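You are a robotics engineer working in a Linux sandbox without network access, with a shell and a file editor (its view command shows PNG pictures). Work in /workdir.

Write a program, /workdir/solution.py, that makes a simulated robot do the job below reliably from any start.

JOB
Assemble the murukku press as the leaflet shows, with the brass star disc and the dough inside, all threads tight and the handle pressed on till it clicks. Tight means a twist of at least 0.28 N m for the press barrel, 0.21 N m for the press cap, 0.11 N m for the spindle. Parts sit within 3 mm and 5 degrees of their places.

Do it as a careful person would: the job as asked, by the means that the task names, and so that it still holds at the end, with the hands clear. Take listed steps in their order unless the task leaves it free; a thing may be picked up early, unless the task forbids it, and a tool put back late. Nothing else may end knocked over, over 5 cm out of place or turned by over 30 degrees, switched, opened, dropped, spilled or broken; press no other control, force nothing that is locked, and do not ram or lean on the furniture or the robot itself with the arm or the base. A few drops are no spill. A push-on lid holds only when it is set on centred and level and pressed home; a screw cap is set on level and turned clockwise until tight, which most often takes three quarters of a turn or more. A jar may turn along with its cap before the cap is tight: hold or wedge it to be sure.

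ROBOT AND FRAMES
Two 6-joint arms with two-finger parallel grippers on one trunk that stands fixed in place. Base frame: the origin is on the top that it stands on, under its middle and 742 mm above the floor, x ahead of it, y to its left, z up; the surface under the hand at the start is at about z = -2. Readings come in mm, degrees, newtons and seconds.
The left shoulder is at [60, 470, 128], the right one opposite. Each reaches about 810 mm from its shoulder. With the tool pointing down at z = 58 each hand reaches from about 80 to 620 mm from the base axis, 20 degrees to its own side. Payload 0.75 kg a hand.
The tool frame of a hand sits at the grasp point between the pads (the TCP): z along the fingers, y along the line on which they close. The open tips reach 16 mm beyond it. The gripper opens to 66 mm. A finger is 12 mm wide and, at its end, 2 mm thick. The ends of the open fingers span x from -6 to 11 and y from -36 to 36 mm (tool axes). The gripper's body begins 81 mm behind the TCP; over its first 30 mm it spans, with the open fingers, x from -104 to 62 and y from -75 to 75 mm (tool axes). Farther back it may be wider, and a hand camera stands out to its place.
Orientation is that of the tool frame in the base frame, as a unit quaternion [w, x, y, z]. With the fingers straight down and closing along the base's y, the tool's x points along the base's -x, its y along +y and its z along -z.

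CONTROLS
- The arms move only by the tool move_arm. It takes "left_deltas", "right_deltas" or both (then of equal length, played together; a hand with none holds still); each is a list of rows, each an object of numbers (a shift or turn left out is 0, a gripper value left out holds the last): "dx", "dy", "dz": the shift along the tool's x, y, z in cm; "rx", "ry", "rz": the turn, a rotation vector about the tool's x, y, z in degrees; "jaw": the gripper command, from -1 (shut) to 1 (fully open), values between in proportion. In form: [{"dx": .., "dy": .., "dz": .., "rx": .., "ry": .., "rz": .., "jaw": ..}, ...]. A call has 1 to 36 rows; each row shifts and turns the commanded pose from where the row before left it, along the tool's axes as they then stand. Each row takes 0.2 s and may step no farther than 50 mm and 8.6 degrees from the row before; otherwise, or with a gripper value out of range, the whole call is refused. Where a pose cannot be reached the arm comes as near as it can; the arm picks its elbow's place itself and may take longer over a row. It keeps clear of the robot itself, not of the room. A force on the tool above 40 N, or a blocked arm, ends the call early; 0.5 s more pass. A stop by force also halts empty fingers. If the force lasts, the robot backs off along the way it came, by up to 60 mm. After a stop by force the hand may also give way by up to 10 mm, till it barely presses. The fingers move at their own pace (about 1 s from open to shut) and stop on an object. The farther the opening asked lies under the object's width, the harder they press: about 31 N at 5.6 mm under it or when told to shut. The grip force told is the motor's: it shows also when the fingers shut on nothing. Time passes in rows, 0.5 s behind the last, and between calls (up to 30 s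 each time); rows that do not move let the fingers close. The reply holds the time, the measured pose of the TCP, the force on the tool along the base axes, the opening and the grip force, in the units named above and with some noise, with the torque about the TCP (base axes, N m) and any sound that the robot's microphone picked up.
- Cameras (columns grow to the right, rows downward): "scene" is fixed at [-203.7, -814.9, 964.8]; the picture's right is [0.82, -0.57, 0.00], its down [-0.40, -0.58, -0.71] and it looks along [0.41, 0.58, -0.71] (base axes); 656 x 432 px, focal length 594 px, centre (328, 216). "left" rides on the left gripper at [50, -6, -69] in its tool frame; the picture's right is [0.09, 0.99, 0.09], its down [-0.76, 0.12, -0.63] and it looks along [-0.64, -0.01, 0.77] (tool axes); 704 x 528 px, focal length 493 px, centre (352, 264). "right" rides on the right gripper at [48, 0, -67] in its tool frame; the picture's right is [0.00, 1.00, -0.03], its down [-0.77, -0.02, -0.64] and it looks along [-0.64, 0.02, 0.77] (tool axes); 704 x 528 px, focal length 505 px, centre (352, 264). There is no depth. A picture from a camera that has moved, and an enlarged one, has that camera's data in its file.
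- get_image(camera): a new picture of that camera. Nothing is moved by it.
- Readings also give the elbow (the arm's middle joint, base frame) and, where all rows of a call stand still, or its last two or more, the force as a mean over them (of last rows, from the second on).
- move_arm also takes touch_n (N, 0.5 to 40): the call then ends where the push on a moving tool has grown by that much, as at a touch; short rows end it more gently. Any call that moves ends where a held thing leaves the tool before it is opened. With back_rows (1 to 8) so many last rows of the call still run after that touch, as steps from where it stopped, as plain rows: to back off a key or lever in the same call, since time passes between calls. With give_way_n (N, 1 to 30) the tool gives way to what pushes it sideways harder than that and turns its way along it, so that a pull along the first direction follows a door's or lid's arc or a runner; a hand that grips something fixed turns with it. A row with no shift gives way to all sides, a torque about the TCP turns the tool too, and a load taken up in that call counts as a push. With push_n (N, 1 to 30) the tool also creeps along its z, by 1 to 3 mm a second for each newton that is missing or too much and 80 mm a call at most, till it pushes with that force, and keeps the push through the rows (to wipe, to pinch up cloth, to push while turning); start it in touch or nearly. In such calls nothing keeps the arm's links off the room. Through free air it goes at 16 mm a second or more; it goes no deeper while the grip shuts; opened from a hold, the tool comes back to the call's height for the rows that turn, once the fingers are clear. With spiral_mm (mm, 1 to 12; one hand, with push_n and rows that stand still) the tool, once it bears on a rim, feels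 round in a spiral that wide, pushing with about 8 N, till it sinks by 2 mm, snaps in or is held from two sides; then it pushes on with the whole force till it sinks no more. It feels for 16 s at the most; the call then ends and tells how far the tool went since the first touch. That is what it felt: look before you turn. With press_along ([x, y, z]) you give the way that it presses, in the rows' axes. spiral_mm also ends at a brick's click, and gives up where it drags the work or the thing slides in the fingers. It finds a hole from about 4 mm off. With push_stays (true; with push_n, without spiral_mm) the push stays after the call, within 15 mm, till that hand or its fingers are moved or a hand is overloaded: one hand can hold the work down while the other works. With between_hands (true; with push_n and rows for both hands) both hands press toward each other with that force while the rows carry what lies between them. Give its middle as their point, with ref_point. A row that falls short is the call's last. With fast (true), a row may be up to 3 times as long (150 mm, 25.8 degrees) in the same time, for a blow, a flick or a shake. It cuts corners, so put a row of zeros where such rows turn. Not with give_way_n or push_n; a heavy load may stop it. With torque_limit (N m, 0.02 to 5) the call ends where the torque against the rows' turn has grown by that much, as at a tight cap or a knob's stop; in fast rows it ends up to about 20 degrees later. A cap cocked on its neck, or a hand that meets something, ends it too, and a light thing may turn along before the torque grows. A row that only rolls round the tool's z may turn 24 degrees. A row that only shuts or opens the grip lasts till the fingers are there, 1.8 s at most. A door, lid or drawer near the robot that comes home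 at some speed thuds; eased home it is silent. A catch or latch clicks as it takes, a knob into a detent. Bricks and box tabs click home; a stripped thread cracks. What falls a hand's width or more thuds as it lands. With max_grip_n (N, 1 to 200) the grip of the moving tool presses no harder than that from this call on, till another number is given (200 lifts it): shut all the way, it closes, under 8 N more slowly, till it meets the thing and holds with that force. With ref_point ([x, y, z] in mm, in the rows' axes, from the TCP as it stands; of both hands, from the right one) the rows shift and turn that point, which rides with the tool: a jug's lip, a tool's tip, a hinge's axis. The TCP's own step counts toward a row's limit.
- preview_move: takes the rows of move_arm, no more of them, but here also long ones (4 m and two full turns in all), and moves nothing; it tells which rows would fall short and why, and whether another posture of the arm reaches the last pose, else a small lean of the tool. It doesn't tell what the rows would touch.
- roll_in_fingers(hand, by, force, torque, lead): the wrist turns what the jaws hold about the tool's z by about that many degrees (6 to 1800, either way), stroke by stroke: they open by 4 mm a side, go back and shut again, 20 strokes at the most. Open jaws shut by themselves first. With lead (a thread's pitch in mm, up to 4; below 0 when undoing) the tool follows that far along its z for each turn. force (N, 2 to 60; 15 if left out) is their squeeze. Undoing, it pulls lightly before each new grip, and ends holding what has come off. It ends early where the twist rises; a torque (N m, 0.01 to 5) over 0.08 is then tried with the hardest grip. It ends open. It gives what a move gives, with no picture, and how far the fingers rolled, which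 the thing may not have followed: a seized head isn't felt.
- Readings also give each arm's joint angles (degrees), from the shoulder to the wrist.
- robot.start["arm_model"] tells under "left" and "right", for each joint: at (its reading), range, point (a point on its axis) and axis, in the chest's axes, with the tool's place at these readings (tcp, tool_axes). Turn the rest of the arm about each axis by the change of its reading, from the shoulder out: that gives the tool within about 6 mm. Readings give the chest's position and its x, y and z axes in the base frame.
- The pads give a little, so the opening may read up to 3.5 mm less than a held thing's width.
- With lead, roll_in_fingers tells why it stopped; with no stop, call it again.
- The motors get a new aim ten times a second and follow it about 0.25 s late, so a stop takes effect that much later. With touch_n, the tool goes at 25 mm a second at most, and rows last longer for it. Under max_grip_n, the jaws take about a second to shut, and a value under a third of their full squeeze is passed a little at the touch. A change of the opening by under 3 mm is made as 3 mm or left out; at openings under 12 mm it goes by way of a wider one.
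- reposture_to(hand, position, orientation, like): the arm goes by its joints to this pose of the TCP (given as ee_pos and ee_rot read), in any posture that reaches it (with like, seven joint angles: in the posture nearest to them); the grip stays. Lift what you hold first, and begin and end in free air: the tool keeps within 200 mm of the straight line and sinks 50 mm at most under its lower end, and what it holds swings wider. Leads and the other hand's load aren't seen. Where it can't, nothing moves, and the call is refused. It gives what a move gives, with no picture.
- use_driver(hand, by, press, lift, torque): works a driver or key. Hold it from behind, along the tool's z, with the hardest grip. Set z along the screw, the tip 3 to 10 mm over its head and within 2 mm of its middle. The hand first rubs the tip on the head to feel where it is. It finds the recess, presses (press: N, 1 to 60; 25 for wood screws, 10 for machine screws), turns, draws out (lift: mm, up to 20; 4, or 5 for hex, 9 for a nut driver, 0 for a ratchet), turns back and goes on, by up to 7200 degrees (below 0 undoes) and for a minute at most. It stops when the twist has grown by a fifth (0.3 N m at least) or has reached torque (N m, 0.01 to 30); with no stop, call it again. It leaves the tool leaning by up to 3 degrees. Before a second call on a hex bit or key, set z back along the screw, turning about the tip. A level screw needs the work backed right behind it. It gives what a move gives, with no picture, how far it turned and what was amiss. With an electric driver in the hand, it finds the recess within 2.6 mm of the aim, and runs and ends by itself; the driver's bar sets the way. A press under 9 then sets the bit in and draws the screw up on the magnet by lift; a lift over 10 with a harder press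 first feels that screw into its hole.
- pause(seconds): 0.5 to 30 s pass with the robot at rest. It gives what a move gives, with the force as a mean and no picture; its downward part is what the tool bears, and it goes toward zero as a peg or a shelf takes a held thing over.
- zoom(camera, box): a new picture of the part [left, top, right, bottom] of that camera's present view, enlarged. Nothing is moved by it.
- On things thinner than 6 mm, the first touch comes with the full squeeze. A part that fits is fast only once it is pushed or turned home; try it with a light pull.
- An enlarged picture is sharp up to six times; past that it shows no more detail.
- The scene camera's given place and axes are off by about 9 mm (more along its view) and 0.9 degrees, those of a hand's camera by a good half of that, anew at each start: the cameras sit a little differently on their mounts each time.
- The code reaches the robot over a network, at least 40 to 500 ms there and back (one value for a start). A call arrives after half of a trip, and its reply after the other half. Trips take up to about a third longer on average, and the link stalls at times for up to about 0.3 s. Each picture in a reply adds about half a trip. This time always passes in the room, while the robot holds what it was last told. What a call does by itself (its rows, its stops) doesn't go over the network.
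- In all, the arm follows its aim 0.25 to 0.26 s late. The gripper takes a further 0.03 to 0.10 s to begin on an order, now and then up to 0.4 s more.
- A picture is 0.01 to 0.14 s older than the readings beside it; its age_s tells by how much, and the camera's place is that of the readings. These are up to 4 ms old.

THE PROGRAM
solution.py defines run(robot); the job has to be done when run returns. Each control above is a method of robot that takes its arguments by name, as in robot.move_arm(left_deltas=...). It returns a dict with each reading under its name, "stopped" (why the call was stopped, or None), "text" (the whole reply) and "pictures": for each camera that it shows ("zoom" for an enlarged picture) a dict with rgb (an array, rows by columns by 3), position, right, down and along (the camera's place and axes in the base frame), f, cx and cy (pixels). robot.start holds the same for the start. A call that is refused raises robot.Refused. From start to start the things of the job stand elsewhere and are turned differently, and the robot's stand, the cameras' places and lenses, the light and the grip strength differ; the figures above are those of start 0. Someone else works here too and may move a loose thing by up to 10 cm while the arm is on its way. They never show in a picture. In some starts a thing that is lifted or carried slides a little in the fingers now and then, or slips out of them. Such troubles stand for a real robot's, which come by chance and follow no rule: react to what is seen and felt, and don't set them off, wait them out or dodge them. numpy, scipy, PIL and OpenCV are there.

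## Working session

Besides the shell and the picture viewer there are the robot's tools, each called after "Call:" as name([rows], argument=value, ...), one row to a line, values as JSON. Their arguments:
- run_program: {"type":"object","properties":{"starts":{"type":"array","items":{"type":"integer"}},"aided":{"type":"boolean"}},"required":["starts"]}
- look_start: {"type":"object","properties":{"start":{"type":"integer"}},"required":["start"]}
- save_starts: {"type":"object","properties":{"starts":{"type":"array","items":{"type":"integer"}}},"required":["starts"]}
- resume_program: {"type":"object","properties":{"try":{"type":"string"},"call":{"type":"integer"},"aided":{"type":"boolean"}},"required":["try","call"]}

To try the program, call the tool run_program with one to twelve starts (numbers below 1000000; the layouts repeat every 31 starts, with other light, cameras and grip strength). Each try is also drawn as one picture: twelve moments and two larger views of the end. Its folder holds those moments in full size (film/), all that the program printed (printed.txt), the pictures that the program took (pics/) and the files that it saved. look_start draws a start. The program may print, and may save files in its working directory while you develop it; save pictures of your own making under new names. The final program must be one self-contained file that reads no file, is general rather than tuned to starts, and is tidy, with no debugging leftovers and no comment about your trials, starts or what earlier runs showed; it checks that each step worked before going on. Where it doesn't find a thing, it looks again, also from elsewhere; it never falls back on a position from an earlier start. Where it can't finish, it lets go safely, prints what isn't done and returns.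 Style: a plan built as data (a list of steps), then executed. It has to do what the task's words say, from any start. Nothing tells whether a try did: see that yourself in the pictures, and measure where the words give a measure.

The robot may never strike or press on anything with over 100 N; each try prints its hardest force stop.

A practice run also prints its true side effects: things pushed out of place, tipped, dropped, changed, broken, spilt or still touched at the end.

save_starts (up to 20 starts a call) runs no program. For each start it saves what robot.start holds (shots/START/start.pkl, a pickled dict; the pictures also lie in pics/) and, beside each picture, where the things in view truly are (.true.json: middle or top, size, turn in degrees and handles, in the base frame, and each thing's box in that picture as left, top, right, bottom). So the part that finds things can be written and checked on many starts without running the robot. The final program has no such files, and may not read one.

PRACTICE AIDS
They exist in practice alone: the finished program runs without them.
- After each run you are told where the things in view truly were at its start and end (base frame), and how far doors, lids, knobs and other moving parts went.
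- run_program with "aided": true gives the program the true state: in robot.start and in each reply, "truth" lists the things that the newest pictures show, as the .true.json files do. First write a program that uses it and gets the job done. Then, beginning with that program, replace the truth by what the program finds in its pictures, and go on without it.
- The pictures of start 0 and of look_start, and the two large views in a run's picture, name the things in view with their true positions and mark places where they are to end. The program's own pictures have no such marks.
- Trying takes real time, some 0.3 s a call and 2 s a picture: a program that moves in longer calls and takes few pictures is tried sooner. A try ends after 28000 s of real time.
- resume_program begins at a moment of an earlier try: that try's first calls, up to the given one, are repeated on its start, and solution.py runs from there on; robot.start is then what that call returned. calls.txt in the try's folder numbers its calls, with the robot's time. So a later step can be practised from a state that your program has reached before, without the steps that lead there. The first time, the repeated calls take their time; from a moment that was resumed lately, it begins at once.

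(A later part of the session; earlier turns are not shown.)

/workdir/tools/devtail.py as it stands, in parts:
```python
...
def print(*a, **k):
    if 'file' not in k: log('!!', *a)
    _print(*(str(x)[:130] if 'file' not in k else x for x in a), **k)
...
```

View /workdir/tmp/m.png

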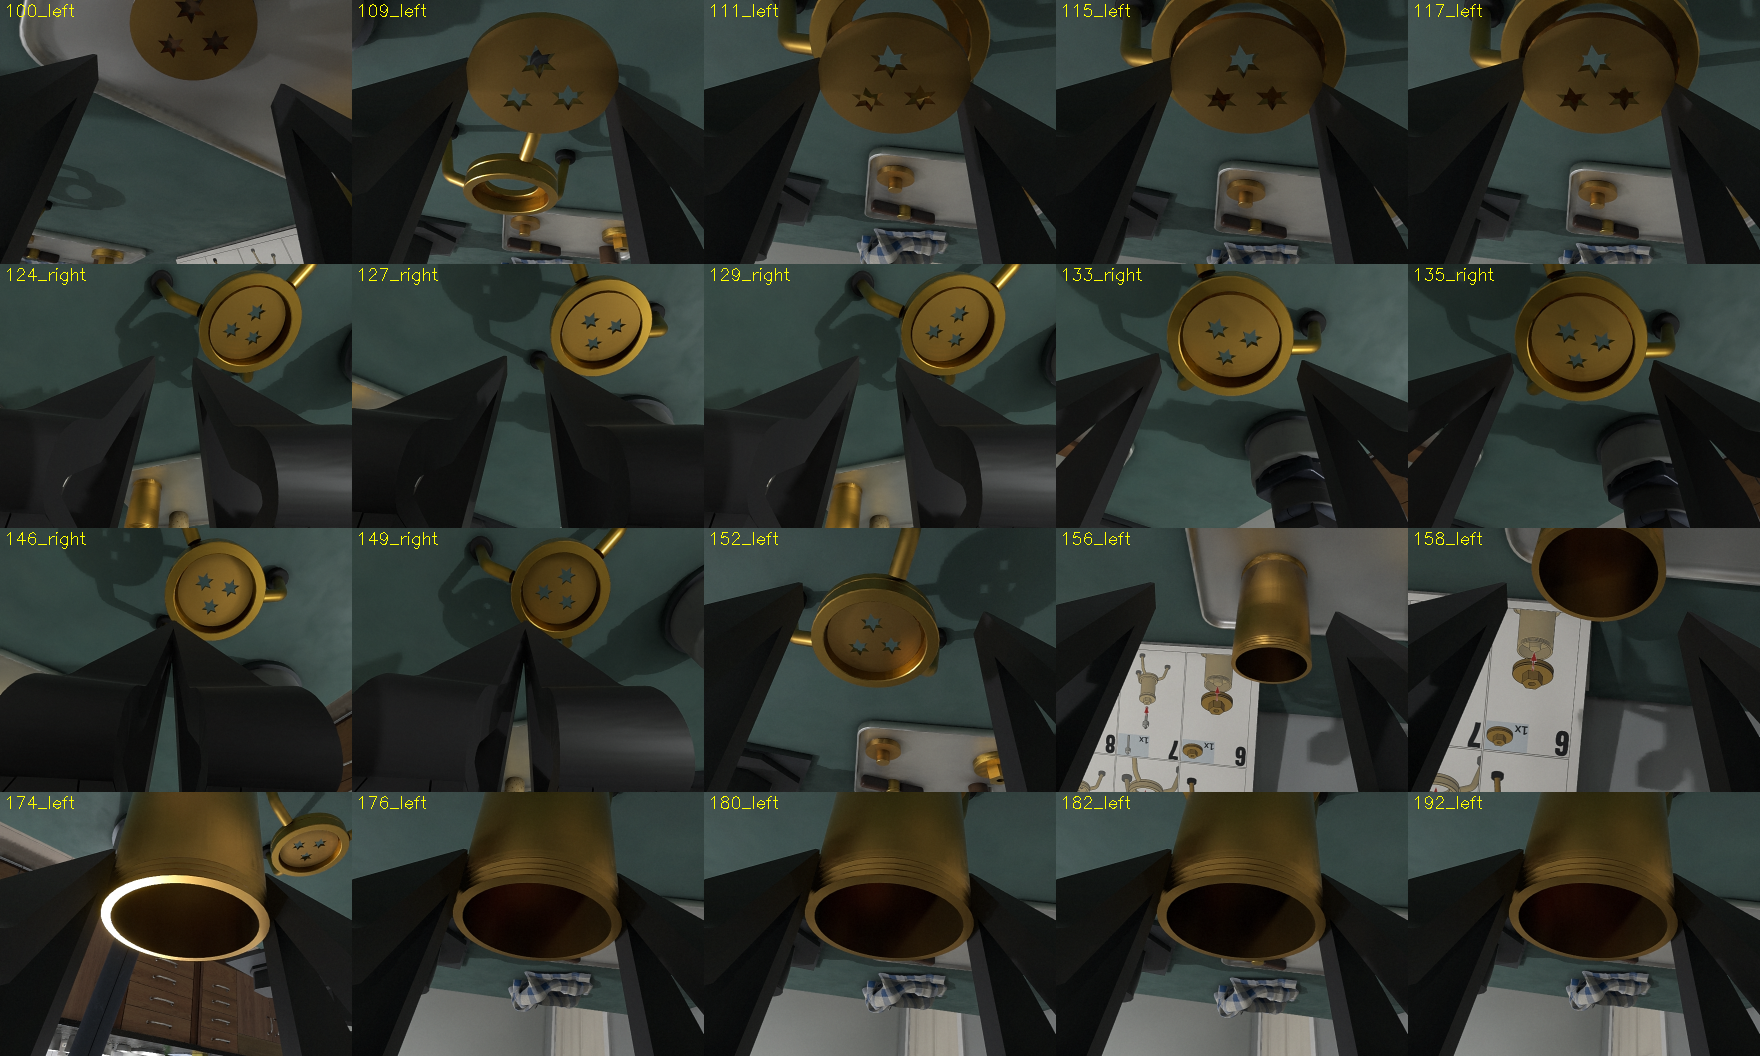

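Call:
run_program(starts=[197,198,199,200,201,202,203,204,205,206,207,208])

```text
start 197: the program ran to its end; ended at 1092 s after 643 calls; force stops 0; side effects: none; picture: runs/117_start197/film.png
truly, at the start (base frame, mm): press tripod middle [350.0, -57.0, 35.0], turned 19.0 degrees; star disc middle [300.0, 204.0, 6.0], turned -98.0 degrees; dough roll middle [421.0, 277.0, 28.0], turned -72.0 degrees; piston middle [271.0, -246.0, 11.0], turned 24.0 degrees; press barrel middle [431.0, 201.0, 43.0], turned -139.0 degrees; press cap middle [404.0, -296.0, 12.0], turned -122.0 degrees; spindle middle [402.0, -374.0, 51.0], turned 129.0 degrees; wooden handle middle [274.0, -373.0, 7.0], turned -24.0 degrees; disc tray middle [376.0, 244.0, -1.0], turned -101.0 degrees; noodle disc middle [319.0, 305.0, 6.0], turned -101.0 degrees; spindle tray middle [323.0, -319.0, 12.0], turned -102.0 degrees; murukku press leaflet middle [620.0, 16.0, 126.0], turned -98.0 degrees
truly, at the end (base frame, mm): press tripod middle [141.0, -69.0, 35.0], turned 12.0 degrees; dough roll middle [145.0, -88.0, 99.0], turned -126.0 degrees; piston middle [145.0, -88.0, 143.0], turned 53.0 degrees; press barrel middle [145.0, -88.0, 114.0], turned -53.0 degrees; press cap middle [145.0, -88.0, 167.0], turned 175.0 degrees; spindle middle [145.0, -88.0, 209.0], turned -110.0 degrees; wooden handle middle [145.0, -88.0, 259.0], turned 76.0 degrees; noodle disc middle [319.0, 305.0, 6.0], turned -101.0 degrees; spindle tray middle [323.0, -319.0, 12.0], turned -102.0 degrees; disc tray middle [376.0, 244.0, -1.0], turned -101.0 degrees; napkin middle [239.0, -606.0, 16.0], its own corners [[243.0, -587.0, -6.0], [214.0, -703.0, 2.0], [247.0, -724.0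, -6.0], [333.0, -502.0, -6.0]], 30% lying open
The press is assembled.

start 198: the program ran to its end; ended at 1003 s after 631 calls; force stops 0; side effects: none; picture: runs/117_start198/film.png
truly, at the start (base frame, mm): press tripod middle [406.0, 44.0, 36.0], turned -127.0 degrees; star disc middle [313.0, 280.0, 9.0], turned 77.0 degrees; dough roll middle [421.0, 394.0, 30.0], turned 55.0 degrees; piston middle [232.0, -154.0, 12.0], turned -141.0 degrees; press barrel middle [451.0, 279.0, 45.0], turned -77.0 degrees; press cap middle [389.0, -188.0, 14.0], turned 20.0 degrees; wooden handle middle [225.0, -264.0, 9.0], turned 170.0 degrees; disc tray middle [376.0, 329.0, 1.0], turned -87.0 degrees; noodle disc middle [305.0, 376.0, 9.0], turned -87.0 degrees; spindle tray middle [284.0, -228.0, 13.0], turned -114.0 degrees; murukku press leaflet middle [618.0, 8.0, 128.0], turned -96.0 degrees
truly, at the end (base frame, mm): press tripod middle [121.0, -108.0, 36.0], turned -172.0 degrees; star disc middle [117.0, -89.0, 68.0], turned 33.0 degrees; dough roll middle [119.0, -90.0, 100.0], turned -7.0 degrees; piston middle [119.0, -89.0, 144.0], turned -132.0 degrees; press barrel middle [118.0, -88.0, 115.0], turned -29.0 degrees; press cap middle [118.0, -88.0, 168.0], turned 153.0 degrees; spindle middle [118.0, -88.0, 210.0], turned -61.0 degrees; wooden handle middle [118.0, -88.0, 259.0], turned -108.0 degrees; noodle disc middle [305.0, 376.0, 9.0], turned -87.0 degrees; spindle tray middle [284.0, -228.0, 13.0], turned -114.0 degrees; disc tray middle [376.0, 329.0, 1.0], turned -87.0 degrees; napkin middle [256.0, -523.0, 18.0], its own corners [[260.0, -505.0, -5.0], [233.0, -621.0, 3.0], [268.0, -642.0, -5.0], [347.0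, -417.0, -5.0]], 30% lying open
lay the star disc into the ring: stopped in row 5 (left hand): the held thing left the tool; the commanded pose is now the measured one
set the barrel into the ring: stopped in row 6 (left hand): the held thing left the tool; the commanded pose is now the measured one
The press is assembled.

start 199: the program ran to its end; ended at 996 s after 618 calls; force stops 0; side effects: none; picture: runs/117_start199/film.png
truly, at the start (base frame, mm): press tripod middle [275.0, -9.0, 33.0], turned 40.0 degrees; star disc middle [166.0, 196.0, 9.0], turned -47.0 degrees; dough roll middle [239.0, 350.0, 28.0], turned -180.0 degrees; piston middle [270.0, -245.0, 11.0], turned 151.0 degrees; press barrel middle [292.0, 246.0, 41.0], turned 127.0 degrees; press cap middle [384.0, -234.0, 12.0], turned 89.0 degrees; spindle middle [425.0, -329.0, 47.0], turned 2.0 degrees; wooden handle middle [311.0, -331.0, 8.0], turned -143.0 degrees; murukku press leaflet middle [518.0, 121.0, 127.0], turned -80.0 degrees; disc tray middle [213.0, 270.0, 1.0], turned -72.0 degrees; spindle tray middle [345.0, -284.0, 12.0], turned -83.0 degrees; noodle disc middle [130.0, 299.0, 9.0], turned -72.0 degrees
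truly, at the end (base frame, mm): press tripod middle [160.0, -60.0, 33.0], turned 2.0 degrees; dough roll middle [161.0, -80.0, 92.0], turned 36.0 degrees; piston middle [160.0, -79.0, 132.0], turned 170.0 degrees; press barrel middle [161.0, -78.0, 106.0], turned -29.0 degrees; press cap middle [161.0, -78.0, 154.0], turned 67.0 degrees; spindle middle [161.0, -78.0, 193.0], turned 6.0 degrees; wooden handle middle [161.0, -78.0, 239.0], turned -104.0 degrees; spindle tray middle [345.0, -284.0, 12.0], turned -84.0 degrees; disc tray middle [213.0, 270.0, 1.0], turned -72.0 degrees; noodle disc middle [130.0, 299.0, 9.0], turned -72.0 degrees; napkin middle [382.0, -538.0, 18.0], its own corners [[379.0, -520.0, -5.0], [393.0, -638.0, 3.0], [432.0, -646.0, -5.0], [432.0, -408.0, -5.0]], 30% lying open; murukku press leaflet middle [518.0, 121.0, 127.0], turned -80.0 degrees
The press is assembled.

start 200: the program ran to its end; ended at 1012 s after 649 calls; force stops 0; side effects: none; picture: runs/117_start200/film.png
truly, at the start (base frame, mm): press tripod middle [292.0, 0.0, 39.0], turned 85.0 degrees; star disc middle [242.0, 236.0, 12.0], turned 115.0 degrees; dough roll middle [343.0, 350.0, 33.0], turned 94.0 degrees; piston middle [229.0, -277.0, 16.0], turned -59.0 degrees; press barrel middle [381.0, 221.0, 47.0], turned 105.0 degrees; press cap middle [368.0, -255.0, 17.0], turned 38.0 degrees; spindle middle [394.0, -378.0, 54.0], turned 140.0 degrees; disc tray middle [312.0, 289.0, 5.0], turned -85.0 degrees; noodle disc middle [235.0, 332.0, 12.0], turned -85.0 degrees; murukku press leaflet middle [589.0, -55.0, 132.0], turned -94.0 degrees; spindle tray middle [318.0, -320.0, 17.0], turned -91.0 degrees
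truly, at the end (base frame, mm): press tripod middle [131.0, -92.0, 39.0], turned 119.0 degrees; dough roll middle [145.0, -85.0, 100.0], turned 39.0 degrees; piston middle [147.0, -84.0, 142.0], turned -33.0 degrees; press barrel middle [147.0, -83.0, 114.0], turned 86.0 degrees; press cap middle [147.0, -83.0, 165.0], turned 147.0 degrees; spindle middle [147.0, -83.0, 204.0], turned 27.0 degrees; wooden handle middle [147.0, -83.0, 252.0], turned 77.0 degrees; noodle disc middle [235.0, 332.0, 12.0], turned -85.0 degrees; spindle tray middle [318.0, -320.0, 17.0], turned -91.0 degrees; disc tray middle [312.0, 289.0, 5.0], turned -85.0 degrees; napkin middle [272.0, -606.0, 22.0], its own corners [[274.0, -588.0, 0.0], [255.0, -705.0, 7.0], [291.0, -724.0, 0.0], [355.0, -494.0, 0.0]], 30% lying open; murukku press leaflet middle [589.0, -55.0, 132.0], turned -94.0 degrees
The press is assembled.

start 201: the program ran to its end; ended at 1109 s after 633 calls; force stops 0; side effects: none; picture: runs/117_start201/film.png
truly, at the start (base frame, mm): press tripod middle [353.0, -91.0, 28.0], turned 41.0 degrees; star disc middle [271.0, 166.0, 5.0], turned -69.0 degrees; dough roll middle [356.0, 295.0, 23.0], turned 139.0 degrees; piston middle [248.0, -306.0, 7.0], turned -13.0 degrees; press barrel middle [381.0, 208.0, 36.0], turned -159.0 degrees; press cap middle [382.0, -337.0, 8.0], turned 164.0 degrees; spindle middle [370.0, -404.0, 42.0], turned -76.0 degrees; wooden handle middle [294.0, -395.0, 4.0], turned -84.0 degrees; disc tray middle [326.0, 227.0, -3.0], turned -79.0 degrees; noodle disc middle [251.0, 267.0, 5.0], turned -79.0 degrees; murukku press leaflet middle [587.0, -66.0, 124.0], turned -89.0 degrees; spindle tray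 middle [326.0, -363.0, 8.0], turned -102.0 degrees
truly, at the end (base frame, mm): press tripod middle [160.0, -86.0, 28.0], turned 115.0 degrees; dough roll middle [175.0, -80.0, 84.0], turned 90.0 degrees; press barrel middle [176.0, -79.0, 97.0], turned 56.0 degrees; press cap middle [176.0, -79.0, 143.0], turned -82.0 degrees; spindle middle [176.0, -79.0, 180.0], turned -41.0 degrees; wooden handle middle [176.0, -79.0, 223.0], turned -105.0 degrees; noodle disc middle [252.0, 269.0, 5.0], turned -80.0 degrees; spindle tray middle [326.0, -363.0, 8.0], turned -102.0 degrees; disc tray middle [327.0, 228.0, -3.0], turned -80.0 degrees; napkin middle [303.0, -629.0, 14.0], its own corners [[304.0, -610.0, -8.0], [294.0, -729.0, 0.0], [331.0, -744.0, -8.0], [378.0, -511.0, -8.0]], 30% lying open; murukku press leaflet middle [587.0, -66.0, 124.0], turned -89.0 degrees
stand the tripod within reach: stopped in row 20 (right hand): the held thing left the tool; the commanded pose is now the measured one
set the spindle into the cap: stopped in row 5 (right hand): the held thing left the tool; the commanded pose is now the measured one
set the spindle into the cap: stopped in row 1 (right hand): the held thing left the tool; the commanded pose is now the measured one
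The press is assembled.

start 202: the program ran to its end; ended at 1231 s after 638 calls; force stops 0; side effects: none; picture: runs/117_start202/film.png
truly, at the start (base frame, mm): press tripod middle [312.0, 29.0, 35.0], turned -8.0 degrees; star disc middle [212.0, 238.0, 10.0], turned 90.0 degrees; dough roll middle [369.0, 322.0, 30.0], turned 106.0 degrees; piston middle [253.0, -260.0, 12.0], turned 133.0 degrees; press barrel middle [367.0, 221.0, 44.0], turned -47.0 degrees; press cap middle [403.0, -250.0, 14.0], turned 100.0 degrees; spindle middle [396.0, -343.0, 51.0], turned 91.0 degrees; wooden handle middle [271.0, -352.0, 9.0], turned 35.0 degrees; disc tray middle [288.0, 278.0, 2.0], turned -93.0 degrees; noodle disc middle [216.0, 330.0, 10.0], turned -93.0 degrees; murukku press leaflet middle [579.0, 12.0, 128.0], turned -85.0 degrees; spindle tray middle [338.0, -293.0, 13.0], turned -83.0 degrees
truly, at the end (base frame, mm): press tripod middle [153.0, -63.0, 35.0], turned -7.0 degrees; dough roll middle [151.0, -83.0, 97.0], turned 53.0 degrees; piston middle [151.0, -82.0, 139.0], turned 160.0 degrees; press barrel middle [151.0, -82.0, 111.0], turned 60.0 degrees; press cap middle [151.0, -82.0, 163.0], turned -16.0 degrees; spindle middle [151.0, -82.0, 203.0], turned -10.0 degrees; wooden handle middle [151.0, -82.0, 251.0], turned 77.0 degrees; noodle disc middle [216.0, 330.0, 10.0], turned -93.0 degrees; spindle tray middle [338.0, -293.0, 13.0], turned -83.0 degrees; disc tray middle [289.0, 278.0, 2.0], turned -93.0 degrees; napkin middle [327.0, -579.0, 18.0], its own corners [[327.0, -560.0, -4.0], [323.0, -679.0, 4.0], [361.0, -693.0, -4.0], [395.0, -457.0, -4.0]], 30% lying open
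lay the star disc into the ring: stopped in row 7 (left hand): the held thing left the tool; the commanded pose is now the measured one
The press is assembled.

start 203: the program ran to its end; ended at 1171 s after 597 calls; force stops 0; side effects: none; picture: runs/117_start203/film.png
truly, at the start (base frame, mm): press tripod middle [216.0, -23.0, 33.0], turned 43.0 degrees; star disc middle [172.0, 233.0, 6.0], turned -88.0 degrees; dough roll middle [296.0, 330.0, 27.0], turned -138.0 degrees; piston middle [202.0, -261.0, 10.0], turned 134.0 degrees; press barrel middle [317.0, 225.0, 41.0], turned -109.0 degrees; press cap middle [377.0, -212.0, 11.0], turned -105.0 degrees; spindle middle [395.0, -330.0, 48.0], turned -157.0 degrees; wooden handle middle [247.0, -360.0, 6.0], turned 49.0 degrees; disc tray middle [246.0, 275.0, -1.0], turned -90.0 degrees; murukku press leaflet middle [539.0, -3.0, 125.0], turned -86.0 degrees; spindle tray middle [305.0, -295.0, 11.0], turned -75.0 degrees; noodle disc middle [175.0, 322.0, 6.0], turned -90.0 degrees
truly, at the end (base frame, mm): press tripod middle [149.0, -69.0, 33.0], turned 5.0 degrees; dough roll middle [150.0, -90.0, 95.0], turned 125.0 degrees; press barrel middle [151.0, -87.0, 110.0], turned -98.0 degrees; press cap middle [151.0, -87.0, 161.0], turned -65.0 degrees; spindle middle [151.0, -87.0, 202.0], turned 96.0 degrees; wooden handle middle [151.0, -87.0, 250.0], turned 76.0 degrees; spindle tray middle [304.0, -295.0, 11.0], turned -75.0 degrees; disc tray middle [246.0, 275.0, -1.0], turned -90.0 degrees; noodle disc middle [175.0, 322.0, 6.0], turned -90.0 degrees; napkin middle [334.0, -606.0, 16.0], its own corners [[333.0, -588.0, -7.0], [335.0, -707.0, 1.0], [373.0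, -719.0, -7.0], [397.0, -482.0, -7.0]], 30% lying open; murukku press leaflet middle [539.0, -3.0, 125.0], turned -86.0 degrees
set the cap on the barrel: the cap does not find its place on the barrel
The press is assembled.

start 204: the program ran to its end; ended at 1134 s after 637 calls; force stops 0; side effects: none; picture: runs/117_start204/film.png
truly, at the start (base frame, mm): press tripod middle [286.0, -121.0, 32.0], turned -176.0 degrees; star disc middle [116.0, 183.0, 8.0], turned 91.0 degrees; dough roll middle [204.0, 312.0, 27.0], turned 168.0 degrees; piston middle [239.0, -333.0, 11.0], turned -60.0 degrees; press barrel middle [260.0, 198.0, 40.0], turned 86.0 degrees; press cap middle [398.0, -322.0, 12.0], turned 176.0 degrees; spindle middle [383.0, -409.0, 46.0], turned -87.0 degrees; wooden handle middle [278.0, -422.0, 8.0], turned 126.0 degrees; murukku press leaflet middle [532.0, -44.0, 128.0], turned -81.0 degrees; disc tray middle [170.0, 247.0, 1.0], turned -77.0 degrees; noodle disc middle [96.0, 280.0, 8.0], turned -77.0 degrees; spindle tray middle [326.0, -375.0, 12.0], turned -84.0 degrees
truly, at the end (base frame, mm): press tripod middle [143.0, -88.0, 32.0], turned 97.0 degrees; dough roll middle [160.0, -86.0, 89.0], turned 54.0 degrees; press barrel middle [160.0, -86.0, 102.0], turned -82.0 degrees; press cap middle [160.0, -86.0, 150.0], turned 133.0 degrees; spindle middle [160.0, -86.0, 187.0], turned -79.0 degrees; wooden handle middle [160.0, -86.0, 231.0], turned -104.0 degrees; spindle tray middle [326.0, -375.0, 12.0], turned -84.0 degrees; disc tray middle [170.0, 247.0, 1.0], turned -77.0 degrees; noodle disc middle [96.0, 280.0, 8.0], turned -77.0 degrees; napkin middle [340.0, -632.0, 18.0], its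 own corners [[338.0, -613.0, -4.0], [347.0, -732.0, 4.0], [386.0, -742.0, -4.0], [395.0, -504.0, -4.0]], 30% lying open; murukku press leaflet middle [532.0, -44.0, 128.0], turned -81.0 degrees
stand the tripod within reach: the tripod has been moved
The press is assembled.

start 205: the program ran to its end; ended at 1097 s after 607 calls; force stops 0; side effects: none; picture: runs/117_start205/film.png
truly, at the start (base frame, mm): press tripod middle [358.0, -22.0, 27.0], turned 108.0 degrees; star disc middle [188.0, 195.0, 5.0], turned 137.0 degrees; dough roll middle [250.0, 343.0, 23.0], turned -16.0 degrees; piston middle [230.0, -297.0, 6.0], turned 20.0 degrees; press barrel middle [291.0, 263.0, 35.0], turned -161.0 degrees; press cap middle [364.0, -287.0, 7.0], turned 85.0 degrees; spindle middle [358.0, -379.0, 41.0], turned 19.0 degrees; wooden handle middle [246.0, -388.0, 3.0], turned 136.0 degrees; disc tray middle [223.0, 265.0, -3.0], turned -63.0 degrees; murukku press leaflet middle [549.0, 24.0, 124.0], turned -84.0 degrees; noodle disc middle [144.0, 279.0, 5.0], turned -63.0 degrees; spindle tray middle [305.0, -330.0, 7.0], turned -83.0 degrees
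truly, at the end (base frame, mm): press tripod middle [149.0, -85.0, 27.0], turned 113.0 degrees; dough roll middle [165.0, -81.0, 83.0], turned -144.0 degrees; press barrel middle [165.0, -79.0, 96.0], turned -33.0 degrees; press cap middle [165.0, -79.0, 143.0], turned -15.0 degrees; spindle middle [165.0, -79.0, 179.0], turned -45.0 degrees; wooden handle middle [165.0, -79.0, 223.0], turned -105.0 degrees; spindle tray middle [305.0, -330.0, 7.0], turned -83.0 degrees; disc tray middle [223.0, 265.0, -3.0], turned -63.0 degrees; noodle disc middle [144.0, 279.0, 5.0], turned -63.0 degrees; napkin middle [341.0, -606.0, 14.0], its own corners [[340.0, -587.0, -9.0], [342.0, -706.0, -1.0], [380.0, -718.0, -9.0], [404.0, -481.0, -9.0]], 30% lying open; murukku press leaflet middle [549.0, 24.0, 124.0], turned -84.0 degrees
The press is assembled.

start 206: the program ran to its end; ended at 922 s after 558 calls; force stops 0; side effects: none; picture: runs/117_start206/film.png
truly, at the start (base frame, mm): press tripod middle [369.0, -39.0, 40.0], turned -173.0 degrees; star disc middle [200.0, 182.0, 12.0], turned 109.0 degrees; dough roll middle [347.0, 267.0, 33.0], turned 6.0 degrees; piston middle [210.0, -281.0, 15.0], turned -173.0 degrees; press barrel middle [345.0, 200.0, 48.0], turned -9.0 degrees; press cap middle [371.0, -246.0, 17.0], turned -65.0 degrees; spindle middle [389.0, -354.0, 55.0], turned 156.0 degrees; disc tray middle [268.0, 235.0, 4.0], turned -84.0 degrees; murukku press leaflet middle [560.0, -99.0, 131.0], turned -87.0 degrees; noodle disc middle [189.0, 274.0, 12.0], turned -84.0 degrees; spindle tray middle [300.0, -309.0, 16.0], turned -81.0 degrees
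truly, at the end (base frame, mm): press tripod middle [168.0, -100.0, 40.0], turned -124.0 degrees; star disc middle [153.0, -90.0, 71.0], turned 77.0 degrees; dough roll middle [152.0, -91.0, 103.0], turned -43.0 degrees; press barrel middle [152.0, -90.0, 118.0], turned 8.0 degrees; press cap middle [152.0, -90.0, 171.0], turned 19.0 degrees; spindle middle [152.0, -90.0, 212.0], turned -41.0 degrees; wooden handle middle [152.0, -90.0, 262.0], turned -103.0 degrees; spindle tray middle [300.0, -309.0, 16.0], turned -81.0 degrees; noodle disc middle [189.0, 274.0, 12.0], turned -84.0 degrees; disc tray middle [268.0, 235.0, 4.0], turned -84.0 degrees; napkin middle [279.0, -629.0, 21.0], its own corners [[280.0, -610.0, -1.0], [269.0, -729.0, 6.0], [306.0, -744.0, -1.0], [355.0, -512.0, -1.0]], 30% lying open; murukku press leaflet middle [560.0, -99.0, 131.0], turned -87.0 degrees
The press is assembled.

start 207: the program ran to its end; ended at 1004 s after 616 calls; force stops 0; side effects: none; picture: runs/117_start207/film.png
truly, at the start (base frame, mm): press tripod middle [193.0, -42.0, 33.0], turned -177.0 degrees; star disc middle [139.0, 171.0, 5.0], turned 108.0 degrees; dough roll middle [265.0, 300.0, 26.0], turned -147.0 degrees; piston middle [220.0, -190.0, 8.0], turned -148.0 degrees; press barrel middle [286.0, 201.0, 41.0], turned -132.0 degrees; press cap middle [364.0, -174.0, 10.0], turned -73.0 degrees; spindle middle [375.0, -285.0, 48.0], turned 98.0 degrees; wooden handle middle [251.0, -320.0, 5.0], turned 167.0 degrees; disc tray middle [201.0, 236.0, -3.0], turned -81.0 degrees; murukku press leaflet middle [516.0, 30.0, 124.0], turned -80.0 degrees; noodle disc middle [120.0, 275.0, 5.0], turned -81.0 degrees; spindle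 tray middle [285.0, -242.0, 9.0], turned -79.0 degrees
truly, at the end (base frame, mm): press tripod middle [133.0, -97.0, 33.0], turned 137.0 degrees; dough roll middle [146.0, -84.0, 96.0], turned -127.0 degrees; piston middle [146.0, -83.0, 140.0], turned -171.0 degrees; press barrel middle [146.0, -83.0, 111.0], turned -36.0 degrees; press cap middle [146.0, -83.0, 164.0], turned 139.0 degrees; spindle middle [146.0, -83.0, 206.0], turned 13.0 degrees; wooden handle middle [146.0, -83.0, 256.0], turned -103.0 degrees; spindle tray middle [285.0, -242.0, 9.0], turned -79.0 degrees; disc tray middle [201.0, 236.0, -3.0], turned -81.0 degrees; noodle disc middle [120.0, 275.0, 5.0], turned -81.0 degrees; napkin middle [319.0, -528.0, 14.0], its own corners [[317.0, -509.0, -8.0], [326.0, -628.0, -1.0], [364.0, -637.0, -8.0], [374.0, -400.0, -8.0]], 30% lying open; murukku press leaflet middle [516.0, 30.0, 124.0], turned -80.0 degrees
lay the piston on the dough: the piston has been moved
The press is assembled.

start 208: the program ran to its end; ended at 1244 s after 683 calls; force stops 0; side effects: none; picture: runs/117_start208/film.png
truly, at the start (base frame, mm): press tripod middle [382.0, -92.0, 40.0], turned -153.0 degrees; star disc middle [186.0, 140.0, 12.0], turned 111.0 degrees; dough roll middle [278.0, 287.0, 34.0], turned -40.0 degrees; piston middle [291.0, -304.0, 16.0], turned -90.0 degrees; press barrel middle [309.0, 194.0, 48.0], turned 116.0 degrees; press cap middle [454.0, -249.0, 18.0], turned -21.0 degrees; spindle middle [471.0, -390.0, 56.0], turned 17.0 degrees; wooden handle middle [339.0, -394.0, 13.0], turned -161.0 degrees; disc tray middle [242.0, 215.0, 5.0], turned -74.0 degrees; spindle tray middle [381.0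, -330.0, 17.0], turned -75.0 degrees; murukku press leaflet middle [566.0, 29.0, 132.0], turned -77.0 degrees; noodle disc middle [157.0, 245.0, 12.0], turned -74.0 degrees
truly, at the end (base frame, mm): press tripod middle [166.0, -94.0, 40.0], turned -114.0 degrees; dough roll middle [148.0, -88.0, 103.0], turned -141.0 degrees; piston middle [148.0, -87.0, 146.0], turned -98.0 degrees; press barrel middle [148.0, -86.0, 118.0], turned 23.0 degrees; press cap middle [148.0, -86.0, 170.0], turned 4.0 degrees; spindle middle [148.0, -86.0, 211.0], turned -40.0 degrees; wooden handle middle [148.0, -86.0, 260.0], turned -102.0 degrees; spindle tray middle [381.0, -330.0, 17.0], turned -75.0 degrees; disc tray middle [242.0, 215.0, 5.0], turned -74.0 degrees; noodle disc middle [157.0, 245.0, 12.0], turned -74.0 degrees; napkin middle [429.0, -626.0, 22.0], its own corners [[425.0, -608.0, 0.0], [442.0, -726.0, 8.0], [482.0, -732.0, 0.0], [475.0, -495.0, 0.0]], 30% lying open; murukku press leaflet middle [566.0, 29.0, 132.0], turned -77.0 degrees
lay the piston on the dough: the piston has been moved
set the handle on the spindle: the handle sits askew in the fingers
set the handle on the spindle: stopped in row 5 (right hand): the held thing left the tool; the commanded pose is now the measured one
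The press is assembled.
```

```bash
cd /workdir && cmp solution.py tmp/final_115.py && cmp solution.py runs/117_start208/solution.py && cmp solution.py runs/115_start173/solution.py && echo same-file
echo assembled: $(grep -l "The press is assembled" runs/11[567]_*/printed.txt | wc -l)
echo tries with a slip: $(grep -l "left the tool" runs/11[567]_*/printed.txt | wc -l) slips: $(cat runs/11[567]_*/printed.txt | grep -c "left the tool")
grep -v "left the tool\|assembled" runs/11[567]_*/printed.txt | sed 's/runs\///; s/\/printed.txt//'
python - <<'EOF'
z={197:(35,114,167,259),198:(36,115,168,259),199:(33,106,154,239),200:(39,114,165,252),201:(28,97,143,223),202:(35,111,163,251),203:(33,110,161,250),204:(32,102,150,231),205:(27,96,143,223),206:(40,118,171,262),207:(33,111,164,256),208:(40,118,170,260)}
for k,(t,b,c,h) in z.items(): print(k,'barrel %.3f handle %.3f  handle off %.1f mm'%((b-t)/(c-t),(h-c)/(c-t),h-c-0.695*(c-t)))
EOF
```

```text
same-file
assembled: 36
tries with a slip: 9 slips: 14
115_start176:stand the tripod within reach: the tripod has been moved
115_start177:screw the barrel tight: the barrel no longer stands between the fingers
115_start181:lay the piston on the dough: the piston has been moved
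115_start181:screw the spindle tight: the spindle no longer stands between the fingers
115_start182:stand the tripod within reach: the tripod has been moved
116_start185:stand the tripod within reach: the tripod has been moved
116_start186:put the dough into the barrel: the dough has been moved
116_start187:stand the tripod within reach: the tripod has been moved
116_start191:stand the tripod within reach: the tripod has been moved
116_start195:lay the star disc into the ring: the star disc does not sit right
116_start195:lay the star disc into the ring: the fingers have missed the star disc
117_start203:set the cap on the barrel: the cap does not find its place on the barrel
117_start204:stand the tripod within reach: the tripod has been moved
117_start207:lay the piston on the dough: the piston has been moved
117_start208:lay the piston on the dough: the piston has been moved
117_start208:set the handle on the spindle: the handle sits askew in the fingers
197 barrel 0.598 handle 0.697  handle off 0.3 mm
198 barrel 0.598 handle 0.689  handle off -0.7 mm
199 barrel 0.603 handle 0.702  handle off 0.9 mm
200 barrel 0.595 handle 0.690  handle off -0.6 mm
201 barrel 0.600 handle 0.696  handle off 0.1 mm
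202 barrel 0.594 handle 0.688  handle off -1.0 mm
203 barrel 0.602 handle 0.695  handle off 0.0 mm
204 barrel 0.593 handle 0.686  handle off -1.0 mm
205 barrel 0.595 handle 0.690  handle off -0.6 mm
206 barrel 0.595 handle 0.695  handle off -0.0 mm
207 barrel 0.595 handle 0.702  handle off 1.0 mm
208 barrel 0.600 handle 0.692  handle off -0.3 mm
```

View /workdir/runs/117_start201/film.png

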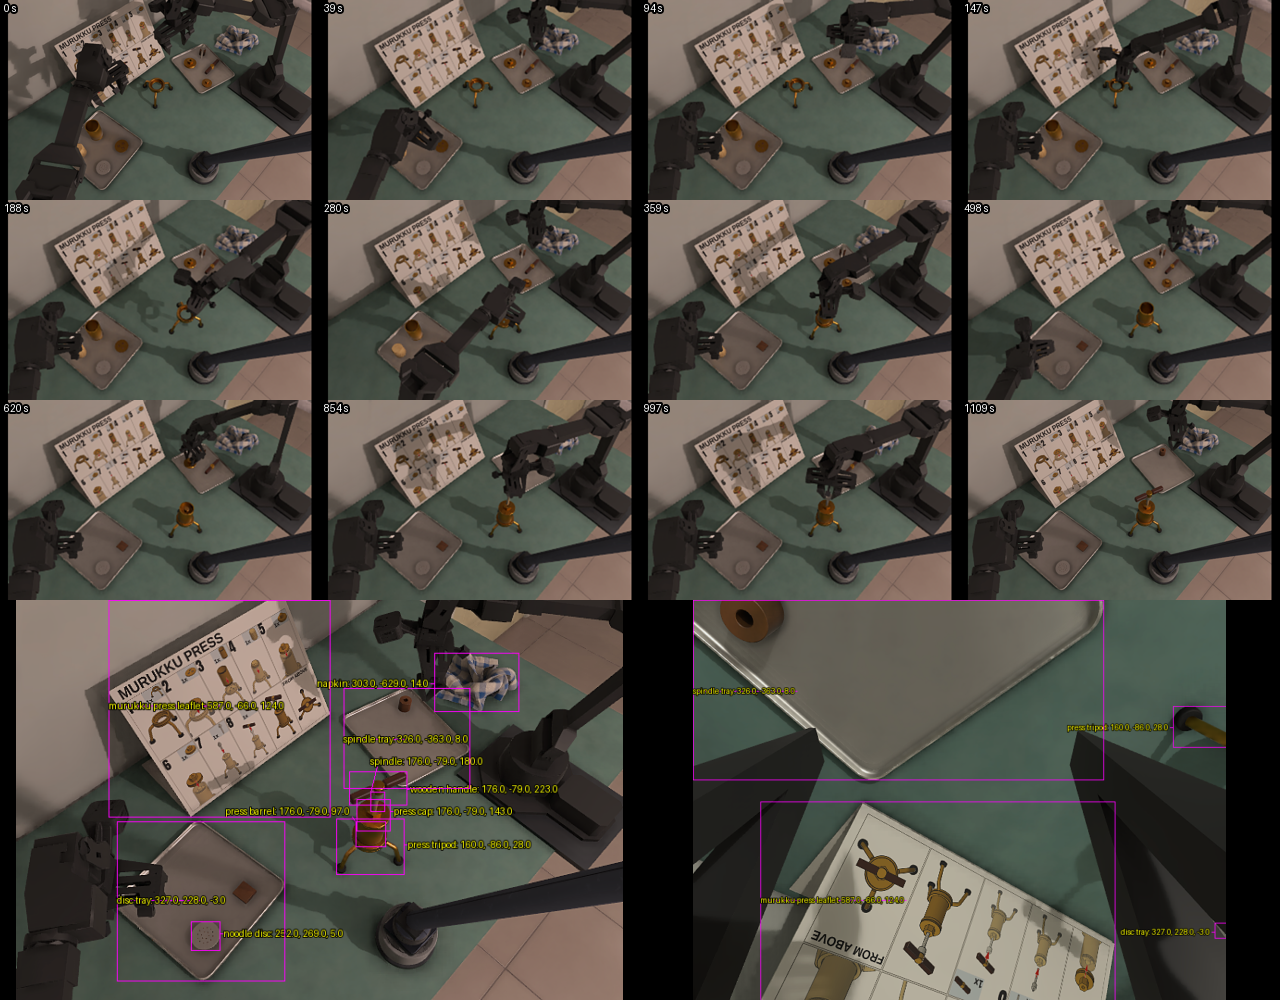

